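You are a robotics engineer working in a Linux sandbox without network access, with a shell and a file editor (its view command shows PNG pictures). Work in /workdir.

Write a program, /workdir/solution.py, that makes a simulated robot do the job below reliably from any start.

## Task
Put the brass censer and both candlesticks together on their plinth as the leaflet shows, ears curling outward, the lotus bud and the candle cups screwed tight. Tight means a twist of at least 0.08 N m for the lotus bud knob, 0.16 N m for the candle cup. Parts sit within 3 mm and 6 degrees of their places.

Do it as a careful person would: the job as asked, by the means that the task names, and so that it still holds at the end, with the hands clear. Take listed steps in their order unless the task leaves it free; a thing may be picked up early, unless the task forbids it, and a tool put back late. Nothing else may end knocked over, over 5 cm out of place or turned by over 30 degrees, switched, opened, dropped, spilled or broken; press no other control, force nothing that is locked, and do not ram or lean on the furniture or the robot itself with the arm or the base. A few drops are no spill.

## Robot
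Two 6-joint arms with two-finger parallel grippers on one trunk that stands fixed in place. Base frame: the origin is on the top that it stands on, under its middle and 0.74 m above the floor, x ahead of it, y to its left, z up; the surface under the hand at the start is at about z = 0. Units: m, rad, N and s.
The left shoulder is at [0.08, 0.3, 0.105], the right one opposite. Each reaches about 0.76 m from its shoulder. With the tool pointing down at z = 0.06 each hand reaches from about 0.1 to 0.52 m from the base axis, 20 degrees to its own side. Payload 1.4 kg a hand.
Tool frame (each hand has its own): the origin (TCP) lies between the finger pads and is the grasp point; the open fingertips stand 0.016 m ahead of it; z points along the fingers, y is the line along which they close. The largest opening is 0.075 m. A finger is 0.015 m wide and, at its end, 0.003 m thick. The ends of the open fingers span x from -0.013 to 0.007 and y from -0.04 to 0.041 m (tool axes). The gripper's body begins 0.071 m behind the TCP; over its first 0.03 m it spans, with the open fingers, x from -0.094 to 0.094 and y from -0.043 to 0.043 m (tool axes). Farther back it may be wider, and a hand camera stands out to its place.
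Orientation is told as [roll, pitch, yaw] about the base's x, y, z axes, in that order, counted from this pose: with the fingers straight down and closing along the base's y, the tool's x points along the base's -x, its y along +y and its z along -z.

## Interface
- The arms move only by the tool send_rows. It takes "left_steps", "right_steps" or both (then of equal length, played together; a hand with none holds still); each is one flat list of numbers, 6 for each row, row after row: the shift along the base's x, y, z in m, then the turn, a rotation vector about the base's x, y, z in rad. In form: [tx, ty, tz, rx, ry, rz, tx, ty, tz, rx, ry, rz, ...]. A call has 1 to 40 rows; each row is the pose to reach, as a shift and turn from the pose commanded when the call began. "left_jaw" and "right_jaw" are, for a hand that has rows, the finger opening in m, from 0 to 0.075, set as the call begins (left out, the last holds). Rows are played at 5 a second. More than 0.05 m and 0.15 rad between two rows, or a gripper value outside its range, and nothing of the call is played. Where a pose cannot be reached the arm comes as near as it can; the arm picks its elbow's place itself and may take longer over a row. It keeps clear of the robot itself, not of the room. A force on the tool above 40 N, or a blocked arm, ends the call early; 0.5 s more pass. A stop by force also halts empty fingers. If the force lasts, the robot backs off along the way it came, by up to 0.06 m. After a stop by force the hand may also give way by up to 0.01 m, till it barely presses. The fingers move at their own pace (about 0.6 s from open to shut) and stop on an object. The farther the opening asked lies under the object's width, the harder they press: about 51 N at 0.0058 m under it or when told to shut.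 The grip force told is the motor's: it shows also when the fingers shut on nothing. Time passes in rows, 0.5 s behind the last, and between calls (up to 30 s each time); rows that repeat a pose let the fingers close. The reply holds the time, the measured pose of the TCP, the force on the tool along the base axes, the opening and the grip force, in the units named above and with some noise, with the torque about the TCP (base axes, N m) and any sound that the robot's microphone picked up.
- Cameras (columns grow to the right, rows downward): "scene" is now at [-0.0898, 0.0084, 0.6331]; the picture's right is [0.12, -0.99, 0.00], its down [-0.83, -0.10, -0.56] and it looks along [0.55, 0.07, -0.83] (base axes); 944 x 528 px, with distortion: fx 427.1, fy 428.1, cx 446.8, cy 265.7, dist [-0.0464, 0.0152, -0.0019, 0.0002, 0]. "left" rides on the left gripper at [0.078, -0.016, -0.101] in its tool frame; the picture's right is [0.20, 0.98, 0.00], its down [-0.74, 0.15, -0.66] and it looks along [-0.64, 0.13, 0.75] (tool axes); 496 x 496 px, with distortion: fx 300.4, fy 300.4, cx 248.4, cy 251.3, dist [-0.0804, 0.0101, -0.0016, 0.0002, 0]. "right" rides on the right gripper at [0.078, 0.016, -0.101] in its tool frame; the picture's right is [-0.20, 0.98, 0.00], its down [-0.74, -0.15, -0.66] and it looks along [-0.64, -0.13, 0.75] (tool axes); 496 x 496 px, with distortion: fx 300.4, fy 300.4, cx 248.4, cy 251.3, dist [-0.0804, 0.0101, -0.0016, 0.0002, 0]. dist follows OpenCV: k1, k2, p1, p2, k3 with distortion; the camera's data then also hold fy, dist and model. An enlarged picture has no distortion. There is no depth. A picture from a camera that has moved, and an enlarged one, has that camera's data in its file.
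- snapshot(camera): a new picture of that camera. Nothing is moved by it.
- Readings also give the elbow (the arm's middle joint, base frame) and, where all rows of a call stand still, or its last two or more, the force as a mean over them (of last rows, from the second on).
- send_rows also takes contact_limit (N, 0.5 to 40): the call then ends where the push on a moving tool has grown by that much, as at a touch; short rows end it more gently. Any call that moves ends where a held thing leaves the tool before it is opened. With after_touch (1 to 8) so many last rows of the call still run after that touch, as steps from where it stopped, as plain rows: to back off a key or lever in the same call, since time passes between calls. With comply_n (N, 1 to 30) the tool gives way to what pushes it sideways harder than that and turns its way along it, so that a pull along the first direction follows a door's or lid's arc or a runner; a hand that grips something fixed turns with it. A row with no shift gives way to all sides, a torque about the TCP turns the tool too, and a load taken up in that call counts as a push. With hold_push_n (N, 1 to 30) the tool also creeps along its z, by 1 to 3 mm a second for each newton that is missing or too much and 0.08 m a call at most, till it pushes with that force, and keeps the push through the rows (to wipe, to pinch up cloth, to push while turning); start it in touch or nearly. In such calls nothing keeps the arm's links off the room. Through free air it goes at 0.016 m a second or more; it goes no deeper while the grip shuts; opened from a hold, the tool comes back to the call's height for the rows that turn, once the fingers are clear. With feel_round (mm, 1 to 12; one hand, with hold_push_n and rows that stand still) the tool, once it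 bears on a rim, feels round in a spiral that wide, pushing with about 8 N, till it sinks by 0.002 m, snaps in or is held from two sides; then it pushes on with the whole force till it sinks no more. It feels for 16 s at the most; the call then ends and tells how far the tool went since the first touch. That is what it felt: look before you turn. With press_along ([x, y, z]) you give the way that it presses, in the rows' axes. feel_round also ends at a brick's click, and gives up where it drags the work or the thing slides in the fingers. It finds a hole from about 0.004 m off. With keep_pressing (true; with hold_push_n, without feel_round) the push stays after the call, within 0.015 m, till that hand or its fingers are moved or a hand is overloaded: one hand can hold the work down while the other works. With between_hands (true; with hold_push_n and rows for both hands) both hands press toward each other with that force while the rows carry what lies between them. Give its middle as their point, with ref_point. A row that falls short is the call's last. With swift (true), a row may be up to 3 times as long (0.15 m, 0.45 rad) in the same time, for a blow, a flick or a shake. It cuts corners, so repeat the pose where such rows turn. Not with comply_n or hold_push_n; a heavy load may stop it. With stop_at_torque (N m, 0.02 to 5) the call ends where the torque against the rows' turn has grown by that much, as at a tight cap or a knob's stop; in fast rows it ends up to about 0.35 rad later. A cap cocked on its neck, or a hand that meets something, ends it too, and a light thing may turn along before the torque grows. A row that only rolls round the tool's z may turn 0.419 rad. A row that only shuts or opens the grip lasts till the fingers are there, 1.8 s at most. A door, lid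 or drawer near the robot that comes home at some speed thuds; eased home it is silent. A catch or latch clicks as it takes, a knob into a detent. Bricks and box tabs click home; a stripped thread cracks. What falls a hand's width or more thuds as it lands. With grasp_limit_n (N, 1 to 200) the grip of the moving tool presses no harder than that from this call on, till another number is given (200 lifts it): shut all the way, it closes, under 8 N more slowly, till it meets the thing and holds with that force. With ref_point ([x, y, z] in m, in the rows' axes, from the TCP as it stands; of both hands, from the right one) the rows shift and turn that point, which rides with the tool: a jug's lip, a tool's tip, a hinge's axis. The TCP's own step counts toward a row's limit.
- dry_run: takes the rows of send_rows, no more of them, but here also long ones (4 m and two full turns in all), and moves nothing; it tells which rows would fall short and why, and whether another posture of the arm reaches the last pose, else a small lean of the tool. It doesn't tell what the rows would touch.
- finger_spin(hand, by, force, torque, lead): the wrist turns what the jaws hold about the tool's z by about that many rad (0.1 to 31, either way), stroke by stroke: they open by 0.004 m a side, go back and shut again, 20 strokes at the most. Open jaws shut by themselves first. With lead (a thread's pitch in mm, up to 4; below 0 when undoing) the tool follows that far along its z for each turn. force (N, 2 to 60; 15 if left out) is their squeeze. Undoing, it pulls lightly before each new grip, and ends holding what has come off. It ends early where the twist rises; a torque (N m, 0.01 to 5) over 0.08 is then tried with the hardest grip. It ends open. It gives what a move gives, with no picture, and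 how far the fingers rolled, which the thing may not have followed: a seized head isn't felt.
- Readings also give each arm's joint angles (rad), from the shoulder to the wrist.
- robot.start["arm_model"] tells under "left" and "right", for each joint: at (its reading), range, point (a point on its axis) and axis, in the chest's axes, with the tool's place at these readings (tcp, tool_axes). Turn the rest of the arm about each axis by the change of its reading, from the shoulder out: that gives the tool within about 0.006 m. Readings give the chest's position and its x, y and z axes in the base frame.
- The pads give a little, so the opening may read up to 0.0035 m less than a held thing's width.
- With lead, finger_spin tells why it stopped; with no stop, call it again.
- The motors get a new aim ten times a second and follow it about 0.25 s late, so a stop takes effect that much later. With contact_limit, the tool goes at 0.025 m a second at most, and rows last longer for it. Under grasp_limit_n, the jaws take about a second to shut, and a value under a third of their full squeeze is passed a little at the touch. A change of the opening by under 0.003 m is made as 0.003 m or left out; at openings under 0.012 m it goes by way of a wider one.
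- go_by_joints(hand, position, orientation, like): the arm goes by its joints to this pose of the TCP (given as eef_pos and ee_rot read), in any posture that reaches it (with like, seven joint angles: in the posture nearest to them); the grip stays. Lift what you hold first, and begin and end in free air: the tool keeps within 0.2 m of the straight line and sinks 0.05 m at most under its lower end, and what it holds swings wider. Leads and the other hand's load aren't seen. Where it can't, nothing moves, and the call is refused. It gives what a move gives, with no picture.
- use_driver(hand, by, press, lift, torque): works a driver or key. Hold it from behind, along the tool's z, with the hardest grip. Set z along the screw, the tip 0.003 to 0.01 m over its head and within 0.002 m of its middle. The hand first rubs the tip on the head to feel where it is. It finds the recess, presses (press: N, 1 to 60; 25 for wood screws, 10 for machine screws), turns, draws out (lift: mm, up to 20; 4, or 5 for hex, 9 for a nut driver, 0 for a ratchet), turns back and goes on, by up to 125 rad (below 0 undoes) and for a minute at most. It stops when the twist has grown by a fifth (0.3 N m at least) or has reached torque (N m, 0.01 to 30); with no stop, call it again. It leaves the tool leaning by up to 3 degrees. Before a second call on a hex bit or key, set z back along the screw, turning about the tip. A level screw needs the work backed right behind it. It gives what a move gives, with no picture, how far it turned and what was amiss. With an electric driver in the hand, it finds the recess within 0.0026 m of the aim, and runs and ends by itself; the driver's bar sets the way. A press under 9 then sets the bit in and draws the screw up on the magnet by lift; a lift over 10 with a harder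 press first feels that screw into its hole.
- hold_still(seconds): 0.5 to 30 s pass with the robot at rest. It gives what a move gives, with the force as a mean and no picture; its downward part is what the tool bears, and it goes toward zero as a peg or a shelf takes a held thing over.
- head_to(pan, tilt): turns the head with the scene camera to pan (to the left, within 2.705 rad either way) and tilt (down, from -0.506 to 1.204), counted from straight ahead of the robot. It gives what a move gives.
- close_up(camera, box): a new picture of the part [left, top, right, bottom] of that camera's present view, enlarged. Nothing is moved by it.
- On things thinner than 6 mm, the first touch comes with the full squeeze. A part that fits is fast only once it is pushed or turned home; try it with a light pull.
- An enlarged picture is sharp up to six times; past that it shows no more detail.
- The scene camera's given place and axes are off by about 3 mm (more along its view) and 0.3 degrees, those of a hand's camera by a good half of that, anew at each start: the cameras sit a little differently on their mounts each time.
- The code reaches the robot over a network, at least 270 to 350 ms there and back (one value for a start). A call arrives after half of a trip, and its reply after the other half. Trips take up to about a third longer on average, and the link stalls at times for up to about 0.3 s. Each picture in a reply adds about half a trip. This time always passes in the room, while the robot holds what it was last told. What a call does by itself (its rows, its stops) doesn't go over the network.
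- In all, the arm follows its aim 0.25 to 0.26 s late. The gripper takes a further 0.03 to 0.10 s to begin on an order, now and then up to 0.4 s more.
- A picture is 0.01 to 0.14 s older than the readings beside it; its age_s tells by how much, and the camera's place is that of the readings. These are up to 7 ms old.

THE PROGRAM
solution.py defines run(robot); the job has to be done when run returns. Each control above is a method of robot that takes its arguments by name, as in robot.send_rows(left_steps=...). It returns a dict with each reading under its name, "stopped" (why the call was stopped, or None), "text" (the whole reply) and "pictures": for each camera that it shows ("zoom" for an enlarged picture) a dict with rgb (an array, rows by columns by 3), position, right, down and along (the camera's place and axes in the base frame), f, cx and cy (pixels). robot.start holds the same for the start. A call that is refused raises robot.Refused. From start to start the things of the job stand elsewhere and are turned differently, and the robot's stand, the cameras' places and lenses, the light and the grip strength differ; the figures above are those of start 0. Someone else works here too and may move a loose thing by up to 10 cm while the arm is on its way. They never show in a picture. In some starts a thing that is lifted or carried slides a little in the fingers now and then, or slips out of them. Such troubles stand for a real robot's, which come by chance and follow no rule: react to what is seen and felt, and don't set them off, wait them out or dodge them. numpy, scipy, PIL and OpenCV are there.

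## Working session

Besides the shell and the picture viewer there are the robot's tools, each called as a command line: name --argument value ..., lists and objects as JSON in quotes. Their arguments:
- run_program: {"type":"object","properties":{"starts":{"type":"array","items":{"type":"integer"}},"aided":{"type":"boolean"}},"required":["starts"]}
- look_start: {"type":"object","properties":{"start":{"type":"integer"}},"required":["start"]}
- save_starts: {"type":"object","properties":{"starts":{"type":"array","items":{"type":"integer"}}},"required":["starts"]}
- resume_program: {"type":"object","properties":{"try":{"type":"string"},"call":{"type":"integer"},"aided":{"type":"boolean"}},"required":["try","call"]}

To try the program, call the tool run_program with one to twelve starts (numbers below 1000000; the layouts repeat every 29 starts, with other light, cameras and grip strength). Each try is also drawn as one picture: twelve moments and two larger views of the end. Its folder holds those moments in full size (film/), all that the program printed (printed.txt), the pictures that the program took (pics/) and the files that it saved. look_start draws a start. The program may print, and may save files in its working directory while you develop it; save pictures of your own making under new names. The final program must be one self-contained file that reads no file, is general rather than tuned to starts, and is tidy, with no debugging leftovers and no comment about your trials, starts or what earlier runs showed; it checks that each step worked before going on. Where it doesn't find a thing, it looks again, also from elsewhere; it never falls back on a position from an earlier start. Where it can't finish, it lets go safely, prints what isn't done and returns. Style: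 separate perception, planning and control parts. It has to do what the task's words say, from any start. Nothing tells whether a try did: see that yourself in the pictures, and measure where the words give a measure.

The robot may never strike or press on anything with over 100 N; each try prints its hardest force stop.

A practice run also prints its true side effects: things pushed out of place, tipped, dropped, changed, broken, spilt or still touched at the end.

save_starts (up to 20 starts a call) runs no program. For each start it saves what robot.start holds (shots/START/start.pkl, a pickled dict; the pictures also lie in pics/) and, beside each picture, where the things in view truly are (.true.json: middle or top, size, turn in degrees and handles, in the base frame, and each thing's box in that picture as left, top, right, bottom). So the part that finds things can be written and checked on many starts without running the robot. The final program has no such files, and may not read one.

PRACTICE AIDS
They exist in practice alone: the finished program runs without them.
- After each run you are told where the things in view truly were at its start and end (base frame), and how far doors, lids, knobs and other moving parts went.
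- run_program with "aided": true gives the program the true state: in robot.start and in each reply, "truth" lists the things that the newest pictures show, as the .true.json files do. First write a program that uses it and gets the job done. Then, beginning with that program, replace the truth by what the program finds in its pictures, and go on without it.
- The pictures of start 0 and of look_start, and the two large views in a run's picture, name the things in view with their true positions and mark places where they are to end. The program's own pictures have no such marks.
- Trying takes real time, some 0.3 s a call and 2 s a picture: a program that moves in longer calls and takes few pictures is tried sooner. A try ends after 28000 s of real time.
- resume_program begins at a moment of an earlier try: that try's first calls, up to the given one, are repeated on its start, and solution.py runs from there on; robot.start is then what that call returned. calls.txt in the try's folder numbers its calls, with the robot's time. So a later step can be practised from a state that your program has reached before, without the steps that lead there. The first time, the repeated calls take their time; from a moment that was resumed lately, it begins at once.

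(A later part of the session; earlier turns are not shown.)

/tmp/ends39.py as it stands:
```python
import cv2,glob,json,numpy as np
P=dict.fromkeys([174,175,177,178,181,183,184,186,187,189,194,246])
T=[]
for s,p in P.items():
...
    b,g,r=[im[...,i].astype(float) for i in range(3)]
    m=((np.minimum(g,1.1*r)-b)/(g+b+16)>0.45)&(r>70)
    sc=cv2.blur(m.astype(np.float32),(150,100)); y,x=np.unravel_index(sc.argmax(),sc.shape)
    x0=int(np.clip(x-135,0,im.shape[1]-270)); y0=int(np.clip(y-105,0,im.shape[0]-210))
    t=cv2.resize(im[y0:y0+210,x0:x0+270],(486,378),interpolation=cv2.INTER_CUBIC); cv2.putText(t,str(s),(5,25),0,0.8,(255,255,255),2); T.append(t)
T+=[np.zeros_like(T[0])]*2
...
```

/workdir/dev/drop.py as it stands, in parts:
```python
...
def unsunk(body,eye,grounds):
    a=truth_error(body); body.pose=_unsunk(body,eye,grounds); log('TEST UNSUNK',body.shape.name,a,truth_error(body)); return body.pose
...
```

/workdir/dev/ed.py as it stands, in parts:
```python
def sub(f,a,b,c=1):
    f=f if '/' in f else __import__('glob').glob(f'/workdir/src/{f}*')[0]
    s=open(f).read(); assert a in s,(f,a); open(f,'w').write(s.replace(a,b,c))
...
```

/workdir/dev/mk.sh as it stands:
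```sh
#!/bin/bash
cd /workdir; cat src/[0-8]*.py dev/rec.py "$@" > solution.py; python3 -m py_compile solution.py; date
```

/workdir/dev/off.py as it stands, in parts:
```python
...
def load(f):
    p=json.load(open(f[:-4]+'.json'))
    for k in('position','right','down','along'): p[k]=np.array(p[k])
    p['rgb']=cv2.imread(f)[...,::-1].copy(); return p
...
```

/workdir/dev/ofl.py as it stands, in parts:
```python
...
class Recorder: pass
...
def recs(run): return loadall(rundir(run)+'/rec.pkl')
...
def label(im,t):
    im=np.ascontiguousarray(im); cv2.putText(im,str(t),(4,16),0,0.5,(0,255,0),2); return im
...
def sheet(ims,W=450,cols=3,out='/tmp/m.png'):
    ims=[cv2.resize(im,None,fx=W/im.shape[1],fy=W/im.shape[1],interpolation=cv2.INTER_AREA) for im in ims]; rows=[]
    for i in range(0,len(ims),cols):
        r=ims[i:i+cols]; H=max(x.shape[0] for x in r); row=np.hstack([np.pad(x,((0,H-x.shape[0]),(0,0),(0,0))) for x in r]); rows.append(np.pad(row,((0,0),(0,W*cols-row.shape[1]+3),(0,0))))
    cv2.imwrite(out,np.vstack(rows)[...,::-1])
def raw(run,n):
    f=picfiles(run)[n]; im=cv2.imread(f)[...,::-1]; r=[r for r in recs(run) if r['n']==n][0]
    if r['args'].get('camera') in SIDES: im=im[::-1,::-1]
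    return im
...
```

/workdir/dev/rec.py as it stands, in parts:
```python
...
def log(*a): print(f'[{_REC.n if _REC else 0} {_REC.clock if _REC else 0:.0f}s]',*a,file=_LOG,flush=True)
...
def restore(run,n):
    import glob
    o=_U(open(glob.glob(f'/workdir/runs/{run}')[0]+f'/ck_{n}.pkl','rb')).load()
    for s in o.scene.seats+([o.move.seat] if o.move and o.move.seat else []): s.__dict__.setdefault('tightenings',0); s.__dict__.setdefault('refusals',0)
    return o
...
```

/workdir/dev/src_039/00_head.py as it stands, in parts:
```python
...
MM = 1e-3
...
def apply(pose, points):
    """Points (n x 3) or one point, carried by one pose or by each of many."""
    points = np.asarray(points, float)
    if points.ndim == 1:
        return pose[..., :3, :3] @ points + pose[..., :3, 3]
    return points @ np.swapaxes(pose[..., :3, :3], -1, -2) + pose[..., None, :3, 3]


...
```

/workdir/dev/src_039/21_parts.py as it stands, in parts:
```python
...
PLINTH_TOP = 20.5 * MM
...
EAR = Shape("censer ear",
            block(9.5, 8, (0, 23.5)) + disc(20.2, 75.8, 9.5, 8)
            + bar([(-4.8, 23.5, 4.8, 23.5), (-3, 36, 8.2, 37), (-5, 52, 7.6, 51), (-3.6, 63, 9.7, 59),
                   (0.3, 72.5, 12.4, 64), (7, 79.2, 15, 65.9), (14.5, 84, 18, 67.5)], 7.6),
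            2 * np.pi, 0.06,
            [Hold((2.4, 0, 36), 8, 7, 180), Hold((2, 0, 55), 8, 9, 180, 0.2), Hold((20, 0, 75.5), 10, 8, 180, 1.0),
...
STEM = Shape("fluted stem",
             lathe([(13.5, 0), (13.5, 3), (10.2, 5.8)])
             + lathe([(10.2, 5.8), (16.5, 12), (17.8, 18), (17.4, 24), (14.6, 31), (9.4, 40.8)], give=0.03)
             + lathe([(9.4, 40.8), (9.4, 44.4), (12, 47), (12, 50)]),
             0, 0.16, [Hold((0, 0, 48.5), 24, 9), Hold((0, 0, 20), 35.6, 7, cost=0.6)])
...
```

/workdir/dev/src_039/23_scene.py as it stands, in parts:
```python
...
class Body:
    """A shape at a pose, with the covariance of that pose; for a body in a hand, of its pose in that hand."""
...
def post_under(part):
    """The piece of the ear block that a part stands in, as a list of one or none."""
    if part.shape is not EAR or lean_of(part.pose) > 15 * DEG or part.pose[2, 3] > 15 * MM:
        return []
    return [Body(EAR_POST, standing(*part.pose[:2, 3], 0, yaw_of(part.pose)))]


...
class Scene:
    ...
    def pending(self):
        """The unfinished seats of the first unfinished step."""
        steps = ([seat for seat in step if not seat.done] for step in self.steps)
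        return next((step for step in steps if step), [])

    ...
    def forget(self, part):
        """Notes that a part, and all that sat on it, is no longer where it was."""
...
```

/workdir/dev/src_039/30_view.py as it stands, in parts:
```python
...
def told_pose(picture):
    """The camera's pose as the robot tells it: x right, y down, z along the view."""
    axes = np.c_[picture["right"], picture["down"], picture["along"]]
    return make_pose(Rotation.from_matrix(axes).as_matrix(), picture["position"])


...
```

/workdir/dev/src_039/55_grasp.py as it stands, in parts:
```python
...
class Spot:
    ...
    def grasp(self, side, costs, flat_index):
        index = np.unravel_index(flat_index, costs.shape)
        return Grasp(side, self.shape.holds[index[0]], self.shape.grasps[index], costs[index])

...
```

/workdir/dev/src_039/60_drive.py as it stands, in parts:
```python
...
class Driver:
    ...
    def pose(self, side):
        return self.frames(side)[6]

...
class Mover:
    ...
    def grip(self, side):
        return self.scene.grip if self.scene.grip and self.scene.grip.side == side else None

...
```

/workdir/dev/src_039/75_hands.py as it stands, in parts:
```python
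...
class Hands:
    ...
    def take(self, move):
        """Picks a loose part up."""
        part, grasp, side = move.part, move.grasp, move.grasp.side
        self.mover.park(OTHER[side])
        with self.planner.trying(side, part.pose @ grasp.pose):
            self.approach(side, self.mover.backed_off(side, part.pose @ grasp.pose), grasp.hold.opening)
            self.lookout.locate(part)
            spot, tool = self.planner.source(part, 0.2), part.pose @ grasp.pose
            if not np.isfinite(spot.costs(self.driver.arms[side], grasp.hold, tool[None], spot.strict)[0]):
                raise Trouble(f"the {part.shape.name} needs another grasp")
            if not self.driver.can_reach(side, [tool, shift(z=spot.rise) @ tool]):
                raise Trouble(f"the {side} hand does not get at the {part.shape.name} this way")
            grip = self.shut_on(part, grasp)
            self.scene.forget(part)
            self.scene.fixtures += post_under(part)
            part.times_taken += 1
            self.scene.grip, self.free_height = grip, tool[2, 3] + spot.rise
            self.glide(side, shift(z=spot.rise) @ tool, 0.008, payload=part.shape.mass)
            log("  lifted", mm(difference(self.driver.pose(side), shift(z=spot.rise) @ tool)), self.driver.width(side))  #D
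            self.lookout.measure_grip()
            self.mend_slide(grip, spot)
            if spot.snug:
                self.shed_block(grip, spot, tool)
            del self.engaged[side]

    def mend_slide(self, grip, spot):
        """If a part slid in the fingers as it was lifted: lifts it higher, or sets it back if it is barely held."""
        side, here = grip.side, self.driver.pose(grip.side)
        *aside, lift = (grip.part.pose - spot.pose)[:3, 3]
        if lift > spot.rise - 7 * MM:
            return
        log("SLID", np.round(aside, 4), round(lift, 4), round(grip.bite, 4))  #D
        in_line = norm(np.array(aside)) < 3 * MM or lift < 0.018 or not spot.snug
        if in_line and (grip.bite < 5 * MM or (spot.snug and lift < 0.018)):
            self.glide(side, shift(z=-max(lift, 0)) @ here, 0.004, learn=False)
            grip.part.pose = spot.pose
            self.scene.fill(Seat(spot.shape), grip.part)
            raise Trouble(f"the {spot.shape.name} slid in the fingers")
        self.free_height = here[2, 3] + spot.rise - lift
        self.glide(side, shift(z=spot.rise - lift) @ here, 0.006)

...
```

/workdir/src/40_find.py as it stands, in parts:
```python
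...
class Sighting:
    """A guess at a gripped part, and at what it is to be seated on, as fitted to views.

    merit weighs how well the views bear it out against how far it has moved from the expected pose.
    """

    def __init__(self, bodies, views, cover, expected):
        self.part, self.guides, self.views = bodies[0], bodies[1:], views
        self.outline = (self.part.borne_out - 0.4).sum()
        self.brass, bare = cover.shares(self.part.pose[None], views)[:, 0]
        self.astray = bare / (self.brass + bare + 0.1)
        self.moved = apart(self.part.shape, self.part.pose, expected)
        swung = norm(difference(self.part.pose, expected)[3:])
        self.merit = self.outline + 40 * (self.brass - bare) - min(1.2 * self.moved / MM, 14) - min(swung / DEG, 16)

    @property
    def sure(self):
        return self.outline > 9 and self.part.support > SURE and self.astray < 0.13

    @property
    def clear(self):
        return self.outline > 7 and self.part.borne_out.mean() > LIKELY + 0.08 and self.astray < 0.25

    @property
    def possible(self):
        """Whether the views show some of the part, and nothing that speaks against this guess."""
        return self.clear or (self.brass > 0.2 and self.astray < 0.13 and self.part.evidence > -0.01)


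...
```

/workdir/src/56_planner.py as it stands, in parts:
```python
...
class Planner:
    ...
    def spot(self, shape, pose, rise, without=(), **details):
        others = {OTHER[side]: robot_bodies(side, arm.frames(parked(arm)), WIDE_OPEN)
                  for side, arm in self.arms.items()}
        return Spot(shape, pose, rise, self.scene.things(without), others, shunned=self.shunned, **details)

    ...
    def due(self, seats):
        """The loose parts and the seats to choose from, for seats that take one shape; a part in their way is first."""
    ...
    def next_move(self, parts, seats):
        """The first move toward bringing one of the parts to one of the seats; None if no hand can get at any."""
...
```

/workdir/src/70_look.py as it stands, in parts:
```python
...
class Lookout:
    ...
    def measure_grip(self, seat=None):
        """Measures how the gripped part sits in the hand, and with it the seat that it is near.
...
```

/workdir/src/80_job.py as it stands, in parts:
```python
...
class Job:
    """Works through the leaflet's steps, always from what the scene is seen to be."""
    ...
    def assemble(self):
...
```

```bash
cd /workdir && for s in 119 124; do echo == $s; sed -n '/TEST DROP/,$p' runs/040_start$s/log.txt | grep -v "scan \|CHECKPOINT\|settle\| miss \|turn " | cut -c1-210 | head -24; done
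```

```text
== 119
[550 978s] TEST DROP [ True  True  True  True  True  True  True  True]
[552 982s] TROUBLE test drop
[557 989s] TEST UNSUNK censer ear ERR[ 1.  -0.8 -0.8] ERR[-0.2  0.4  1.2]
[557 989s]   blob scene [ 0.309 -0.37   0.02 ] 0.047 ('censer ear', array([ 0.3039, -0.3353,  0.0063]), 0.86, 73)
[557 989s] TEST PLAN True [-0.955  -0.0038  0.2965  0.0063] ERR[-0.2  0.4  1.2]
[557 989s]   watch right [-0.01 -0.16  0.1 ]
[560 998s]    locate r ear [ 0.1 0.7 -0.6 -1. -1.3 -0.4] 0.81 163:0.83,160:0.78 ERR[-0.5  1.1  1.6] cam[-0.4 -0.1 0.2]
[560 998s] TROUBLE no hand can get at the censer ear
[566 1006s]    plinth linth [ 6.6 -0.5 -0. 0. 0. -0.5] 0.89 135:0.89,123:0.89,143:0.88 ERR[-0.4 -0.5  3.5]
[569 1010s]   blob scene [ 0.296 -0.292  0.02 ] 0.016 None
[572 1013s]   blob scene [ 0.306 -0.299  0.02 ] 0.016 None
[574 1016s] TEST PLAN True [-0.9482  0.0147  0.3174  0.0058] ERR[-0.5  1.1  1.6]
[574 1016s] MOVE censer ear [ 0.304 -0.335  0.006] right 6 98 4.6 (True, array([ 0.308, -0.105,  0.095]))
[580 1025s]    locate r ear [ 0.9 -0.6 -0.6 0.6 1.2 0. ] 0.82 122:0.81,158:0.82 ERR[0.5 0.5 0.3] cam[-0.5 0.4 -0.2]
[581 1025s] dry_run says None ['every row is in reach']
[584 1031s]   at grasp [ 0.2 -0.2 -0.5  0.  -0.2  0. ]
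[585 1033s]   shut 0.0073 53.8
[586 1035s]   lifted [ 0.5  0.4 -2.   0.3  0.2  0.2] 0.0073
[588 1035s]    grip r ear [ 0.9 -0.6 -0.3 0.4 -0.5 0.8] 0.86 51:0.87,54:0.86 ERR[ 0.5 -0.2 -0.9] cam[-0.2 -0. -0.3]
[588 1035s] HANDOVER 3.1 1 [0.349 0.122 0.278]
[593 1046s]    grip r ear [-0.7 0.5 0.4 -0. 0.1 -0.2] 0.84 42:0.84 ERR[ 1.4 -0.7  0.3] cam[0. 0. 0.]
[595 1052s]    offered r ear [-0.3 -0.3 0.1 -0.2 0.1 0.2] 0.77 159:0.77 ERR[ 1.  -0.9 -0.8] cam[ 0.2 0.2 -0. ]
[597 1056s]   at grasp [-0.5  1.3  0.8  0.1 -0.  -0.3]
[598 1058s]   shut 0.0083 53.8
== 124
[569 996s] TEST DROP [ True  True  True  True  True False  True  True]
[571 1000s] TROUBLE test drop
[576 1010s] TEST UNSUNK censer ear ERR[ 0.9 -0.9 -1.9] ERR[-0.2  0.2 -0.3]
[576 1010s]   blob scene [ 0.308 -0.45   0.02 ] 0.055 ('censer ear', array([ 0.3361, -0.4198,  0.0053]), 0.81, 90)
[577 1010s]   blob scene [ 0.293 -0.385  0.02 ] 0.016 None
[577 1010s] TEST PLAN True [-0.0302  0.9995 -0.005   0.0053] ERR[-0.2  0.2 -0.3]
[577 1010s]   watch right [-0.13 -0.12  0.1 ]
[580 1018s]    locate r ear [-0.2 1.5 0. -1.3 -2.1 1.1] 0.73 163:0.73 ERR[0.5 1.6 0.3] cam[ 0. -0.2 -0. ]
[580 1018s]    locate r ear [-1.8 1.3 -0.4 -1.7 0.8 3.3] 0.65 159:0.65 ERR[0.4 0.7 0.7] cam[ 0.2 -0.2 0.4]
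[580 1018s]    locate r ear [ 1.9 1.4 0.4 -0.3 -2.2 -3.6] 0.70 161:0.70 ERR[-0.9  2.1  0. ] cam[-0.3 -0.2 -0.4]
[580 1018s]    locate r ear [ 0. 1.7 0.2 -0.1 2.2 0.7] 0.42 12:0.15,161:0.44 ERR[0.3 1.7 0.7] cam[ 0. -0.2 -0.1]
[580 1018s]    locate r ear [-0.6 0.9 0. -0.1 -0.6 -1.3] 0.43 164:0.43 ERR[-1.8  1.2 -0.2] cam[ 0.1 -0.1 -0. ]
[580 1018s]    locate r ear [0.4 1.9 0. 0.2 2.9 1.1] 0.42 16:0.10,169:0.45 ERR[0.9 1.7 0.9] cam[-0.1 -0.2 -0.1]
[580 1018s]    locate r ear [-0.9 0.7 0.1 0.4 -0.5 -1.8] 0.36 155:0.36 ERR[-2.5  0.8 -0.5] cam[ 0.1 -0.1 -0.1]
[580 1018s] TROUBLE no hand can get at the censer ear
[586 1027s]    plinth linth [ 3.5 -1.4 -0. 0. 0. 1.1] 0.88 130:0.88,122:0.87,142:0.88 ERR[-0.5 -0.4  3.5]
[592 1036s] TEST PLAN True [ 0.0123  0.9999 -0.0043  0.0053] ERR[0.5 1.6 0.3]
[592 1036s] MOVE censer ear [ 0.336 -0.418  0.005] right 7 68 5.1 (True, array([ 0.218, -0.145,  0.095]))
[596 1042s]   blob right [ 0.292 -0.398  0.02 ] 0.019 None
[599 1047s]    locate r ear [ 1.6 -0.9 -1.2 0.3 3.1 -2.4] 0.73 163:0.80,166:0.66 ERR[ 0.2  1.1 -0.5] cam[-1.4 0.7 -0. ]
[599 1047s]    locate r ear [-2.3 0.6 -2.1 -0.5 3.7 3.2] 0.75 162:0.81,172:0.70 ERR[ 0.5  1.4 -0.5] cam[-1.4 0.5 0.3]
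[599 1047s]    locate r ear [ 2.6 -1.8 -0.5 -0.6 -0.3 -5.2] 0.53 143:0.60,164:0.47 ERR[-0.9  0.4  0.2] cam[-1.2 0.6 -0.3]
[599 1047s]    locate r ear [ 2.1 1.7 -0.6 -0. -0.3 1.7] 0.41 175:0.42,202:0.40 ERR[ 3.8  2.7 -0.4] cam[-1.1 0.1 -0.3]
[599 1047s]    locate r ear [-1.6 -3.3 -0.1 -0.4 -0.9 -2.8] 0.42 134:0.50,149:0.35 ERR[-3.3 -1.7  0.5] cam[-0.9 0.4 -0.6]
```

```bash
cd /workdir && cat > /tmp/v.py <<'E'
exec(open('/workdir/dev/ofl.py').read())
ims=[]
for run,a,b in (('040_start121',677,687),('040_start174',796,805),('040_start124',600,609),('040_start119',581,588)):
    for r in recs(run):
        if a<=r['n']<=b and r['name']=='send_rows': print(run,r['n'],r['reply']['right_eef_pos'],r['reply']['right_wrist_force'],r['reply']['right_width'])
for run,ns in (('040_start121',(675,676,685,686)),('040_start174',(794,795,803,804))):
    for n in ns:
        try: ims.append(label(raw(run,n).copy(),f'{run[-3:]} {n}'))
        except KeyError: pass
sheet(ims,W=400,cols=4)
E
python3 /tmp/v.py; sed -n '/TEST DROP/,$p' runs/040_start124/log.txt | grep "at grasp\|lifted\|SLID\|MOVE"; sed -n '/TEST DROP/,$p' runs/040_start121/log.txt | grep "at grasp\|lifted\|SLID\|MOVE";  sed -n '/TEST DROP/,$p' runs/040_start174/log.txt | grep "at grasp\|lifted\|SLID\|MOVE"
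```

```text
040_start121 678 [0.399, -0.3317, 0.0541] [-4.5, 0.3, -2.0] 0.0304
040_start121 679 [0.3981, -0.3361, 0.0263] [0.5, 0.8, 0.5] 0.0304
040_start121 680 [0.3971, -0.3355, 0.02] [2.2, 0.0, 3.5] 0.0304
040_start121 681 [0.3975, -0.3347, 0.0196] [2.4, 0.1, 5.3] 0.0304
040_start121 682 [0.397, -0.336, 0.0197] [-1.1, -0.2, 5.0] 0.0304
040_start121 683 [0.3974, -0.3338, 0.0188] [-0.3, 0.7, 4.4] 0.0126
040_start121 684 [0.3928, -0.3342, 0.0442] [-0.9, -0.3, -1.3] 0.0126
040_start121 687 [0.3922, -0.3355, 0.02] [1.6, 0.0, 3.5] 0.0126
040_start174 797 [0.164, -0.2147, 0.0275] [-0.5, -0.2, 1.6] 0.0276
040_start174 798 [0.165, -0.2161, 0.0183] [-1.5, 1.2, 5.2] 0.0276
040_start174 799 [0.1649, -0.2161, 0.0183] [-1.5, 0.2, 6.9] 0.0276
040_start174 800 [0.1652, -0.2161, 0.0182] [-0.5, 2.0, 6.9] 0.0276
040_start174 801 [0.1667, -0.216, 0.0174] [0.1, 0.9, 5.5] 0.0101
040_start174 802 [0.1626, -0.2197, 0.0465] [0.5, 0.1, -0.9] 0.0101
040_start174 805 [0.162, -0.2204, 0.0178] [0.8, 0.1, 1.7] 0.0099
040_start124 601 [0.3183, -0.4524, 0.0503] [-0.9, 1.1, -0.2] 0.0275
040_start124 602 [0.3245, -0.4455, 0.0259] [0.1, 0.1, 0.5] 0.0275
040_start124 603 [0.3267, -0.4419, 0.0175] [-2.2, -0.1, 6.8] 0.0273
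040_start124 604 [0.3259, -0.4426, 0.0173] [-0.4, 1.0, 5.5] 0.0273
040_start124 605 [0.3261, -0.4419, 0.0172] [-1.9, -0.4, 5.8] 0.0273
040_start124 606 [0.3317, -0.4452, 0.0169] [-1.0, 0.8, 4.0] 0.0099
040_start124 607 [0.3278, -0.4433, 0.0438] [0.3, 0.0, -1.2] 0.0099
040_start119 582 [0.3071, -0.3406, 0.0304] [0.4, -0.2, -0.3] 0.0264
040_start119 583 [0.3083, -0.3487, 0.018] [0.4, -0.2, 0.5] 0.0264
040_start119 584 [0.3086, -0.3458, 0.0177] [1.6, 0.6, 0.3] 0.0264
040_start119 585 [0.3071, -0.3454, 0.0177] [0.8, -0.4, -0.5] 0.0073
040_start119 586 [0.3091, -0.3454, 0.0513] [-0.2, 0.3, -1.0] 0.0073
[592 1036s] MOVE censer ear [ 0.336 -0.418  0.005] right 7 68 5.1 (True, array([ 0.218, -0.145,  0.095]))
[605 1056s]   at grasp [-0.2  0.2  4.2 -0.2 -0.2 -0.3]
[607 1060s]   lifted [ 1.4 -1.5 -4.3 -0.1  0.3  0.1] 0.0099
[616 1080s]   at grasp [ 0.2 -0.   0.1  0.1 -0.2 -0.2]
[670 1156s] MOVE censer ear [ 0.358 -0.322  0.005] right 3 82 3.3 (True, array([ 0.279, -0.166,  0.095]))
[682 1173s]   at grasp [ 2.8 -0.4  5.5 -0.1 -0.9 -0.1]
[684 1177s]   lifted [-1.7 -0.1 -5.3 -0.1  0.9 -0.1] 0.0126
[686 1177s] SLID [-0.0039  0.0011] 0.0254 0.0039
[702 1202s] MOVE censer ear [ 0.36  -0.322  0.004] right 7 90 7.8 (True, array([ 0.279, -0.166,  0.095]))
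[713 1218s]   at grasp [ 0.6  0.3  3.1 -0.  -0.3 -0. ]
[715 1222s]   lifted [-1.3  0.5 -4.2  0.1  0.4 -0.1] 0.0105
[719 1222s] SLID [-0.0006 -0.0021] 0.0277 0.0034
[735 1248s] MOVE censer ear [ 0.357 -0.322  0.003] right 7 90 12.3 (True, array([ 0.279, -0.166,  0.095]))
[746 1263s]   at grasp [ 0.6  0.7  4.3  0.1 -0.4  0. ]
[748 1267s]   lifted [-2.3 -0.9 -5.3 -0.1  0.9 -0. ] 0.0101
[750 1267s] SLID [-0.0014 -0.0027] 0.0271 0.0035
[766 1292s] MOVE censer ear [ 0.355 -0.325  0.002] right 7 120 9.8 (True, array([ 0.279, -0.166,  0.095]))
[777 1306s]   at grasp [-2.4 -0.   4.   0.2  0.1  0. ]
[779 1310s]   lifted [ 1.2  0.1 -4.6  0.2  0.1  0. ] 0.0095
[781 1310s] SLID [0.0037 0.0002] 0.027 0.0029
[797 1334s] MOVE censer ear [ 0.352 -0.329  0.003] right 5 128 10.9 (True, array([ 0.279, -0.166,  0.095]))
[808 1349s]   at grasp [-0.9  1.   3.1  0.1 -0.1  0.1]
[810 1353s]   lifted [ 0.7 -0.3 -4.1  0.1  0.3  0.1] 0.0129
[822 1375s]   at grasp [-0.2 -0.3 -0.5 -0.1  0.3  0.2]
[789 1263s] MOVE censer ear [ 0.149 -0.197  0.007] right 7 105 4.2 (True, array([ 0.311, -0.03 ,  0.095]))
[800 1279s]   at grasp [ 0.7  2.1  3.3  0.6 -0.1 -0. ]
[802 1283s]   lifted [-2.  -1.9 -3.6 -0.4  0.2  0.1] 0.0101
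[804 1283s] SLID [-0.0013 -0.0056] 0.0277 0.0034
[820 1309s] MOVE censer ear [ 0.15  -0.196  0.006] right 7 90 6.3 (True, array([ 0.311, -0.03 ,  0.095]))
[834 1331s]   at grasp [ 0.7  0.4  4.1 -0.1 -0.2 -0.2]
[836 1335s]   lifted [-1.3 -1.3 -4.8 -0.   0.1 -0.1] 0.0091
[838 1335s] SLID [-0.0007 -0.0038] 0.0273 0.0027
[854 1362s] MOVE censer ear [ 0.148 -0.202  0.006] right 7 105 9.7 (True, array([ 0.311, -0.03 ,  0.095]))
[865 1379s]   at grasp [-0.8  0.9  2.3  0.4  0.4  0.2]
[867 1383s]   lifted [ 1.7 -0.5 -2.8 -0.2 -0.4  0.1] 0.0099
[877 1403s]   at grasp [-0.3  0.1 -0.4  0.3 -0.1 -0.2]
```

View /tmp/m.png

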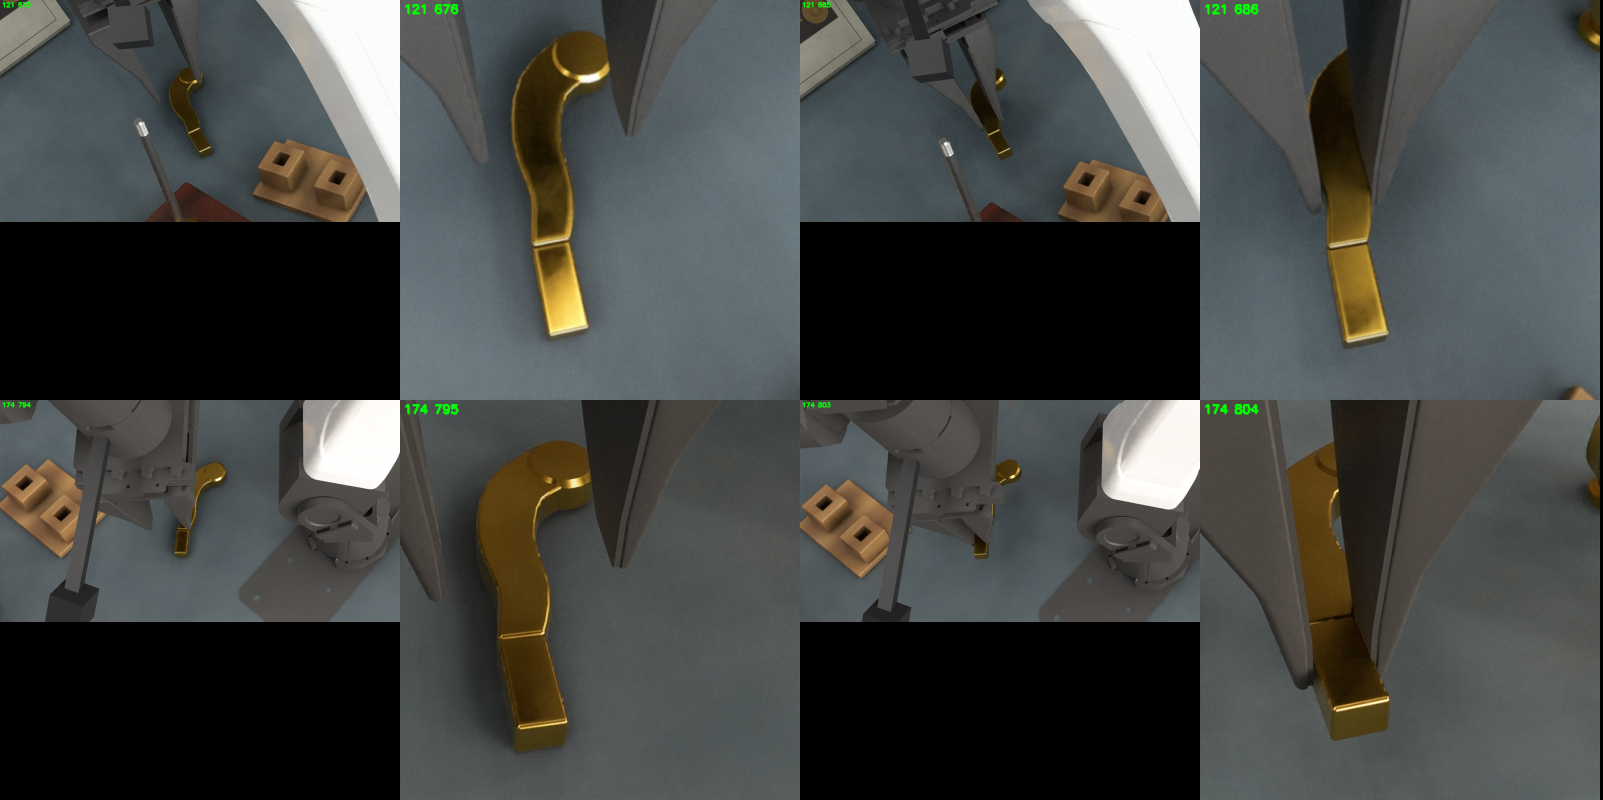

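```bash
cd /workdir && cat > /tmp/edit.py <<'E'
exec(open('/workdir/dev/ed.py').read())
sub('75','''            self.lookout.measure_grip()
            self.mend_slide(grip, spot)
''','''            carried = self.driver.pose(side) @ grip.pose
            self.lookout.measure_grip()
            self.mend_slide(grip, spot, apply(carried - part.pose, grasp.hold.point)[2])
''')
sub('75','''    def mend_slide(self, grip, spot):
        """If a part slid in the fingers as it was lifted: lifts it higher, or sets it back if it is barely held."""
''','''    def mend_slide(self, grip, spot, sunk):
        """Lifts a part higher if it has risen too little, or sets it back if it has sunk (m) and is barely held."""
''')
sub('75','''        log("SLID", np.round(aside, 4), round(lift, 4), round(grip.bite, 4))  #D''','''        log("SLID", np.round(aside, 4), round(lift, 4), round(grip.bite, 4), round(sunk, 4))  #D''')
sub('75','''        if in_line and (grip.bite < 5 * MM or (spot.snug and lift < 0.018)):''','''        if in_line and ((sunk > 2 * MM and grip.bite < 5 * MM) or (spot.snug and lift < 0.018)):''')
E
python3 /tmp/edit.py; sed -n '/^def apply/,/^def rotation_of/p' src/00_head.py; grep -h "SLID" runs/03[0-7]*/log.txt | cut -c1-100; grep "CHECKPOINT" runs/040_start121/log.txt | tail -14 | tr '\n' ' '; echo; grep "CHECKPOINT" runs/040_start174/log.txt | tail -12 | tr '\n' ' '
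```

```text
def apply(pose, points):
    """Points (n x 3) or one point, carried by one pose or by each of many."""
    points = np.asarray(points, float)
    if points.ndim == 1:
        return pose[..., :3, :3] @ points + pose[..., :3, 3]
    return points @ np.swapaxes(pose[..., :3, :3], -1, -2) + pose[..., None, :3, 3]


def rotation_of(vector):
[335 512s] SLID [0.0006 0.0046] 0.0273 0.0067
[157 254s] SLID [ 0.0006 -0.0025] 0.0048 0.0101
[180 284s] SLID [-0.0026 -0.0017] -0.0015 0.0069
[952 1550s] SLID [0.0022 0.0007] 0.0192 0.0
[349 581s] SLID [-0.0009 -0.0014] 0.0239 0.0075
[337 537s] SLID [0.0041 0.0011] 0.0248 0.007
[376 571s] CHECKPOINT 376  [401 606s] CHECKPOINT 401  [552 982s] CHECKPOINT 552  [569 1011s] CHECKPOINT 569  [622 1077s] CHECKPOINT 622  [643 1113s] CHECKPOINT 643  [658 1138s] CHECKPOINT 658  [687 1181s] CHECKPOINT 687  [720 1227s] CHECKPOINT 720  [751 1271s] CHECKPOINT 751  [782 1313s] CHECKPOINT 782  [812 1353s] CHECKPOINT 812  [830 1383s] CHECKPOINT 830  [867 1432s] CHECKPOINT 867  
[491 676s] CHECKPOINT 491  [518 720s] CHECKPOINT 518  [668 1068s] CHECKPOINT 668  [684 1091s] CHECKPOINT 684  [718 1134s] CHECKPOINT 718  [737 1166s] CHECKPOINT 737  [777 1242s] CHECKPOINT 777  [805 1287s] CHECKPOINT 805  [839 1339s] CHECKPOINT 839  [869 1383s] CHECKPOINT 869  [885 1411s] CHECKPOINT 885  [919 1455s] CHECKPOINT 919  
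```

```bash
cd /workdir && cat > dev/resume.py <<'E'
Job.TRIES_FOR_A_STEP=12
_advance=Job.advance
def _adv(s,seats):
    if seats[0].shape is STEM: raise SystemExit
    return _advance(s,seats)
Job.advance=_adv
def run(robot):
    robot=Recorder(robot)
    job=restore(*min((('040_start121',658,1138),('040_start174',777,1242)),key=lambda c:abs(c[2]-robot.start['clock']))[:2])
    try: job.assemble()
    except SystemExit: print('ears done')
E
dev/mk.sh dev/resume.py
cat > /tmp/e174c.py <<'E'
exec(open('/workdir/dev/ofl.py').read())
job=restore('035_start116',622); sc,pl=job.scene,job.planner
pl.missed=collections.Counter(); pl.shunned=[]
ear=[b for b in sc.loose if b.shape is EAR][0]
sc.fixtures+=post_under(ear); sc.forget(ear)
for n in (630,637):
    eye=np.array(json.load(open(f'/workdir/runs/039_start174/pics/{n}_zoom.json'))['position'])
    part=Body(EAR,pickle.load(open(f'/tmp/ear_{n}.pkl','rb'))); sc.loose.append(part)
    for step in 'as fitted','unsunk':
        m=pl.next_move(*pl.due(sc.pending())); print(n,step,part.middle,m and (m.grasp.side,EAR.holds.index(m.grasp.hold),round(m.cost,1)))
        part.pose=unsunk(part,eye,(0,PLINTH_TOP))
    sc.forget(part)
E
python3 /tmp/e174c.py
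```

```text
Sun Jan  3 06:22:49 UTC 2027
630 as fitted [ 0.2439 -0.1183 -0.0006] None
630 unsunk [ 0.2389 -0.1166  0.0086] ('right', 3, np.float64(17.2))
637 as fitted [ 0.2392 -0.1197  0.0001] None
637 unsunk [ 0.2349 -0.1176  0.0078] ('right', 3, np.float64(16.0))
```

resume_program --try "040_start121" --call 658 --aided true

```text
start 121: the program ran to its end; ended at 1237 s after 68 calls; force stops 0; side effects: none; picture: runs/041_start121/film.png
truly, at the start (base frame, m): altar plinth middle [0.275, -0.112, 0.013], turned -86.0 degrees; censer stand middle [0.415, -0.209, 0.028], turned 32.0 degrees; censer bowl middle [0.33, 0.378, 0.038], turned -65.0 degrees; censer ear middle [0.258, -0.369, 0.048], turned -74.0 degrees; censer ear middle [0.301, -0.356, 0.048], turned -74.0 degrees; censer lid middle [0.331, -0.689, 0.022], turned -137.0 degrees; candlestick foot middle [0.328, 0.132, 0.074], turned -121.0 degrees; fluted stem middle [0.052, 0.152, 0.025], turned 11.0 degrees; drip pan middle [0.499, 0.165, 0.008], turned -24.0 degrees; plain neck middle [0.372, -0.057, 0.019], turned 167.0 degrees; candlestick foot middle [0.123, -0.418, 0.074], turned 31.0 degrees; drip pan middle [0.545, -0.437, 0.008], turned -37.0 degrees; plain neck middle [0.157, -0.22, 0.019], turned -12.0 degrees; candle cup middle [0.451, 0.299, 0.017], turned 113.0 degrees; candle cup middle [0.407, -0.479, 0.017], turned -103.0 degrees; ear block middle [0.277, -0.353, 0.013], turned -74.0 degrees
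truly, at the end (base frame, m): altar plinth middle [0.274, -0.112, 0.013], turned -86.0 degrees; censer stand middle [0.273, -0.113, 0.048], turned 94.0 degrees; censer bowl middle [0.273, -0.112, 0.103], turned -85.0 degrees; censer ear middle [0.267, -0.046, 0.139], turned 95.0 degrees; censer ear middle [0.278, -0.179, 0.139], turned -85.0 degrees; censer lid middle [0.274, -0.112, 0.155], turned -156.0 degrees; candlestick foot middle [0.266, 0.018, 0.094], turned 76.0 degrees; drip pan middle [0.499, 0.165, 0.008], turned -24.0 degrees; plain neck middle [0.372, -0.057, 0.019], turned 167.0 degrees; candlestick foot middle [0.283, -0.244, 0.094], turned 108.0 degrees; fluted stem middle [0.335, -0.542, 0.025], turned -161.0 degrees; drip pan middle [0.545, -0.437, 0.008], turned -37.0 degrees; lotus bud knob middle [0.274, -0.112, 0.188], turned 99.0 degrees; candle cup middle [0.451, 0.299, 0.017], turned 113.0 degrees; candle cup middle [0.407, -0.479, 0.017], turned -103.0 degrees; altar set leaflet middle [0.641, -0.137, 0.133], turned -89.0 degrees
ears done
```

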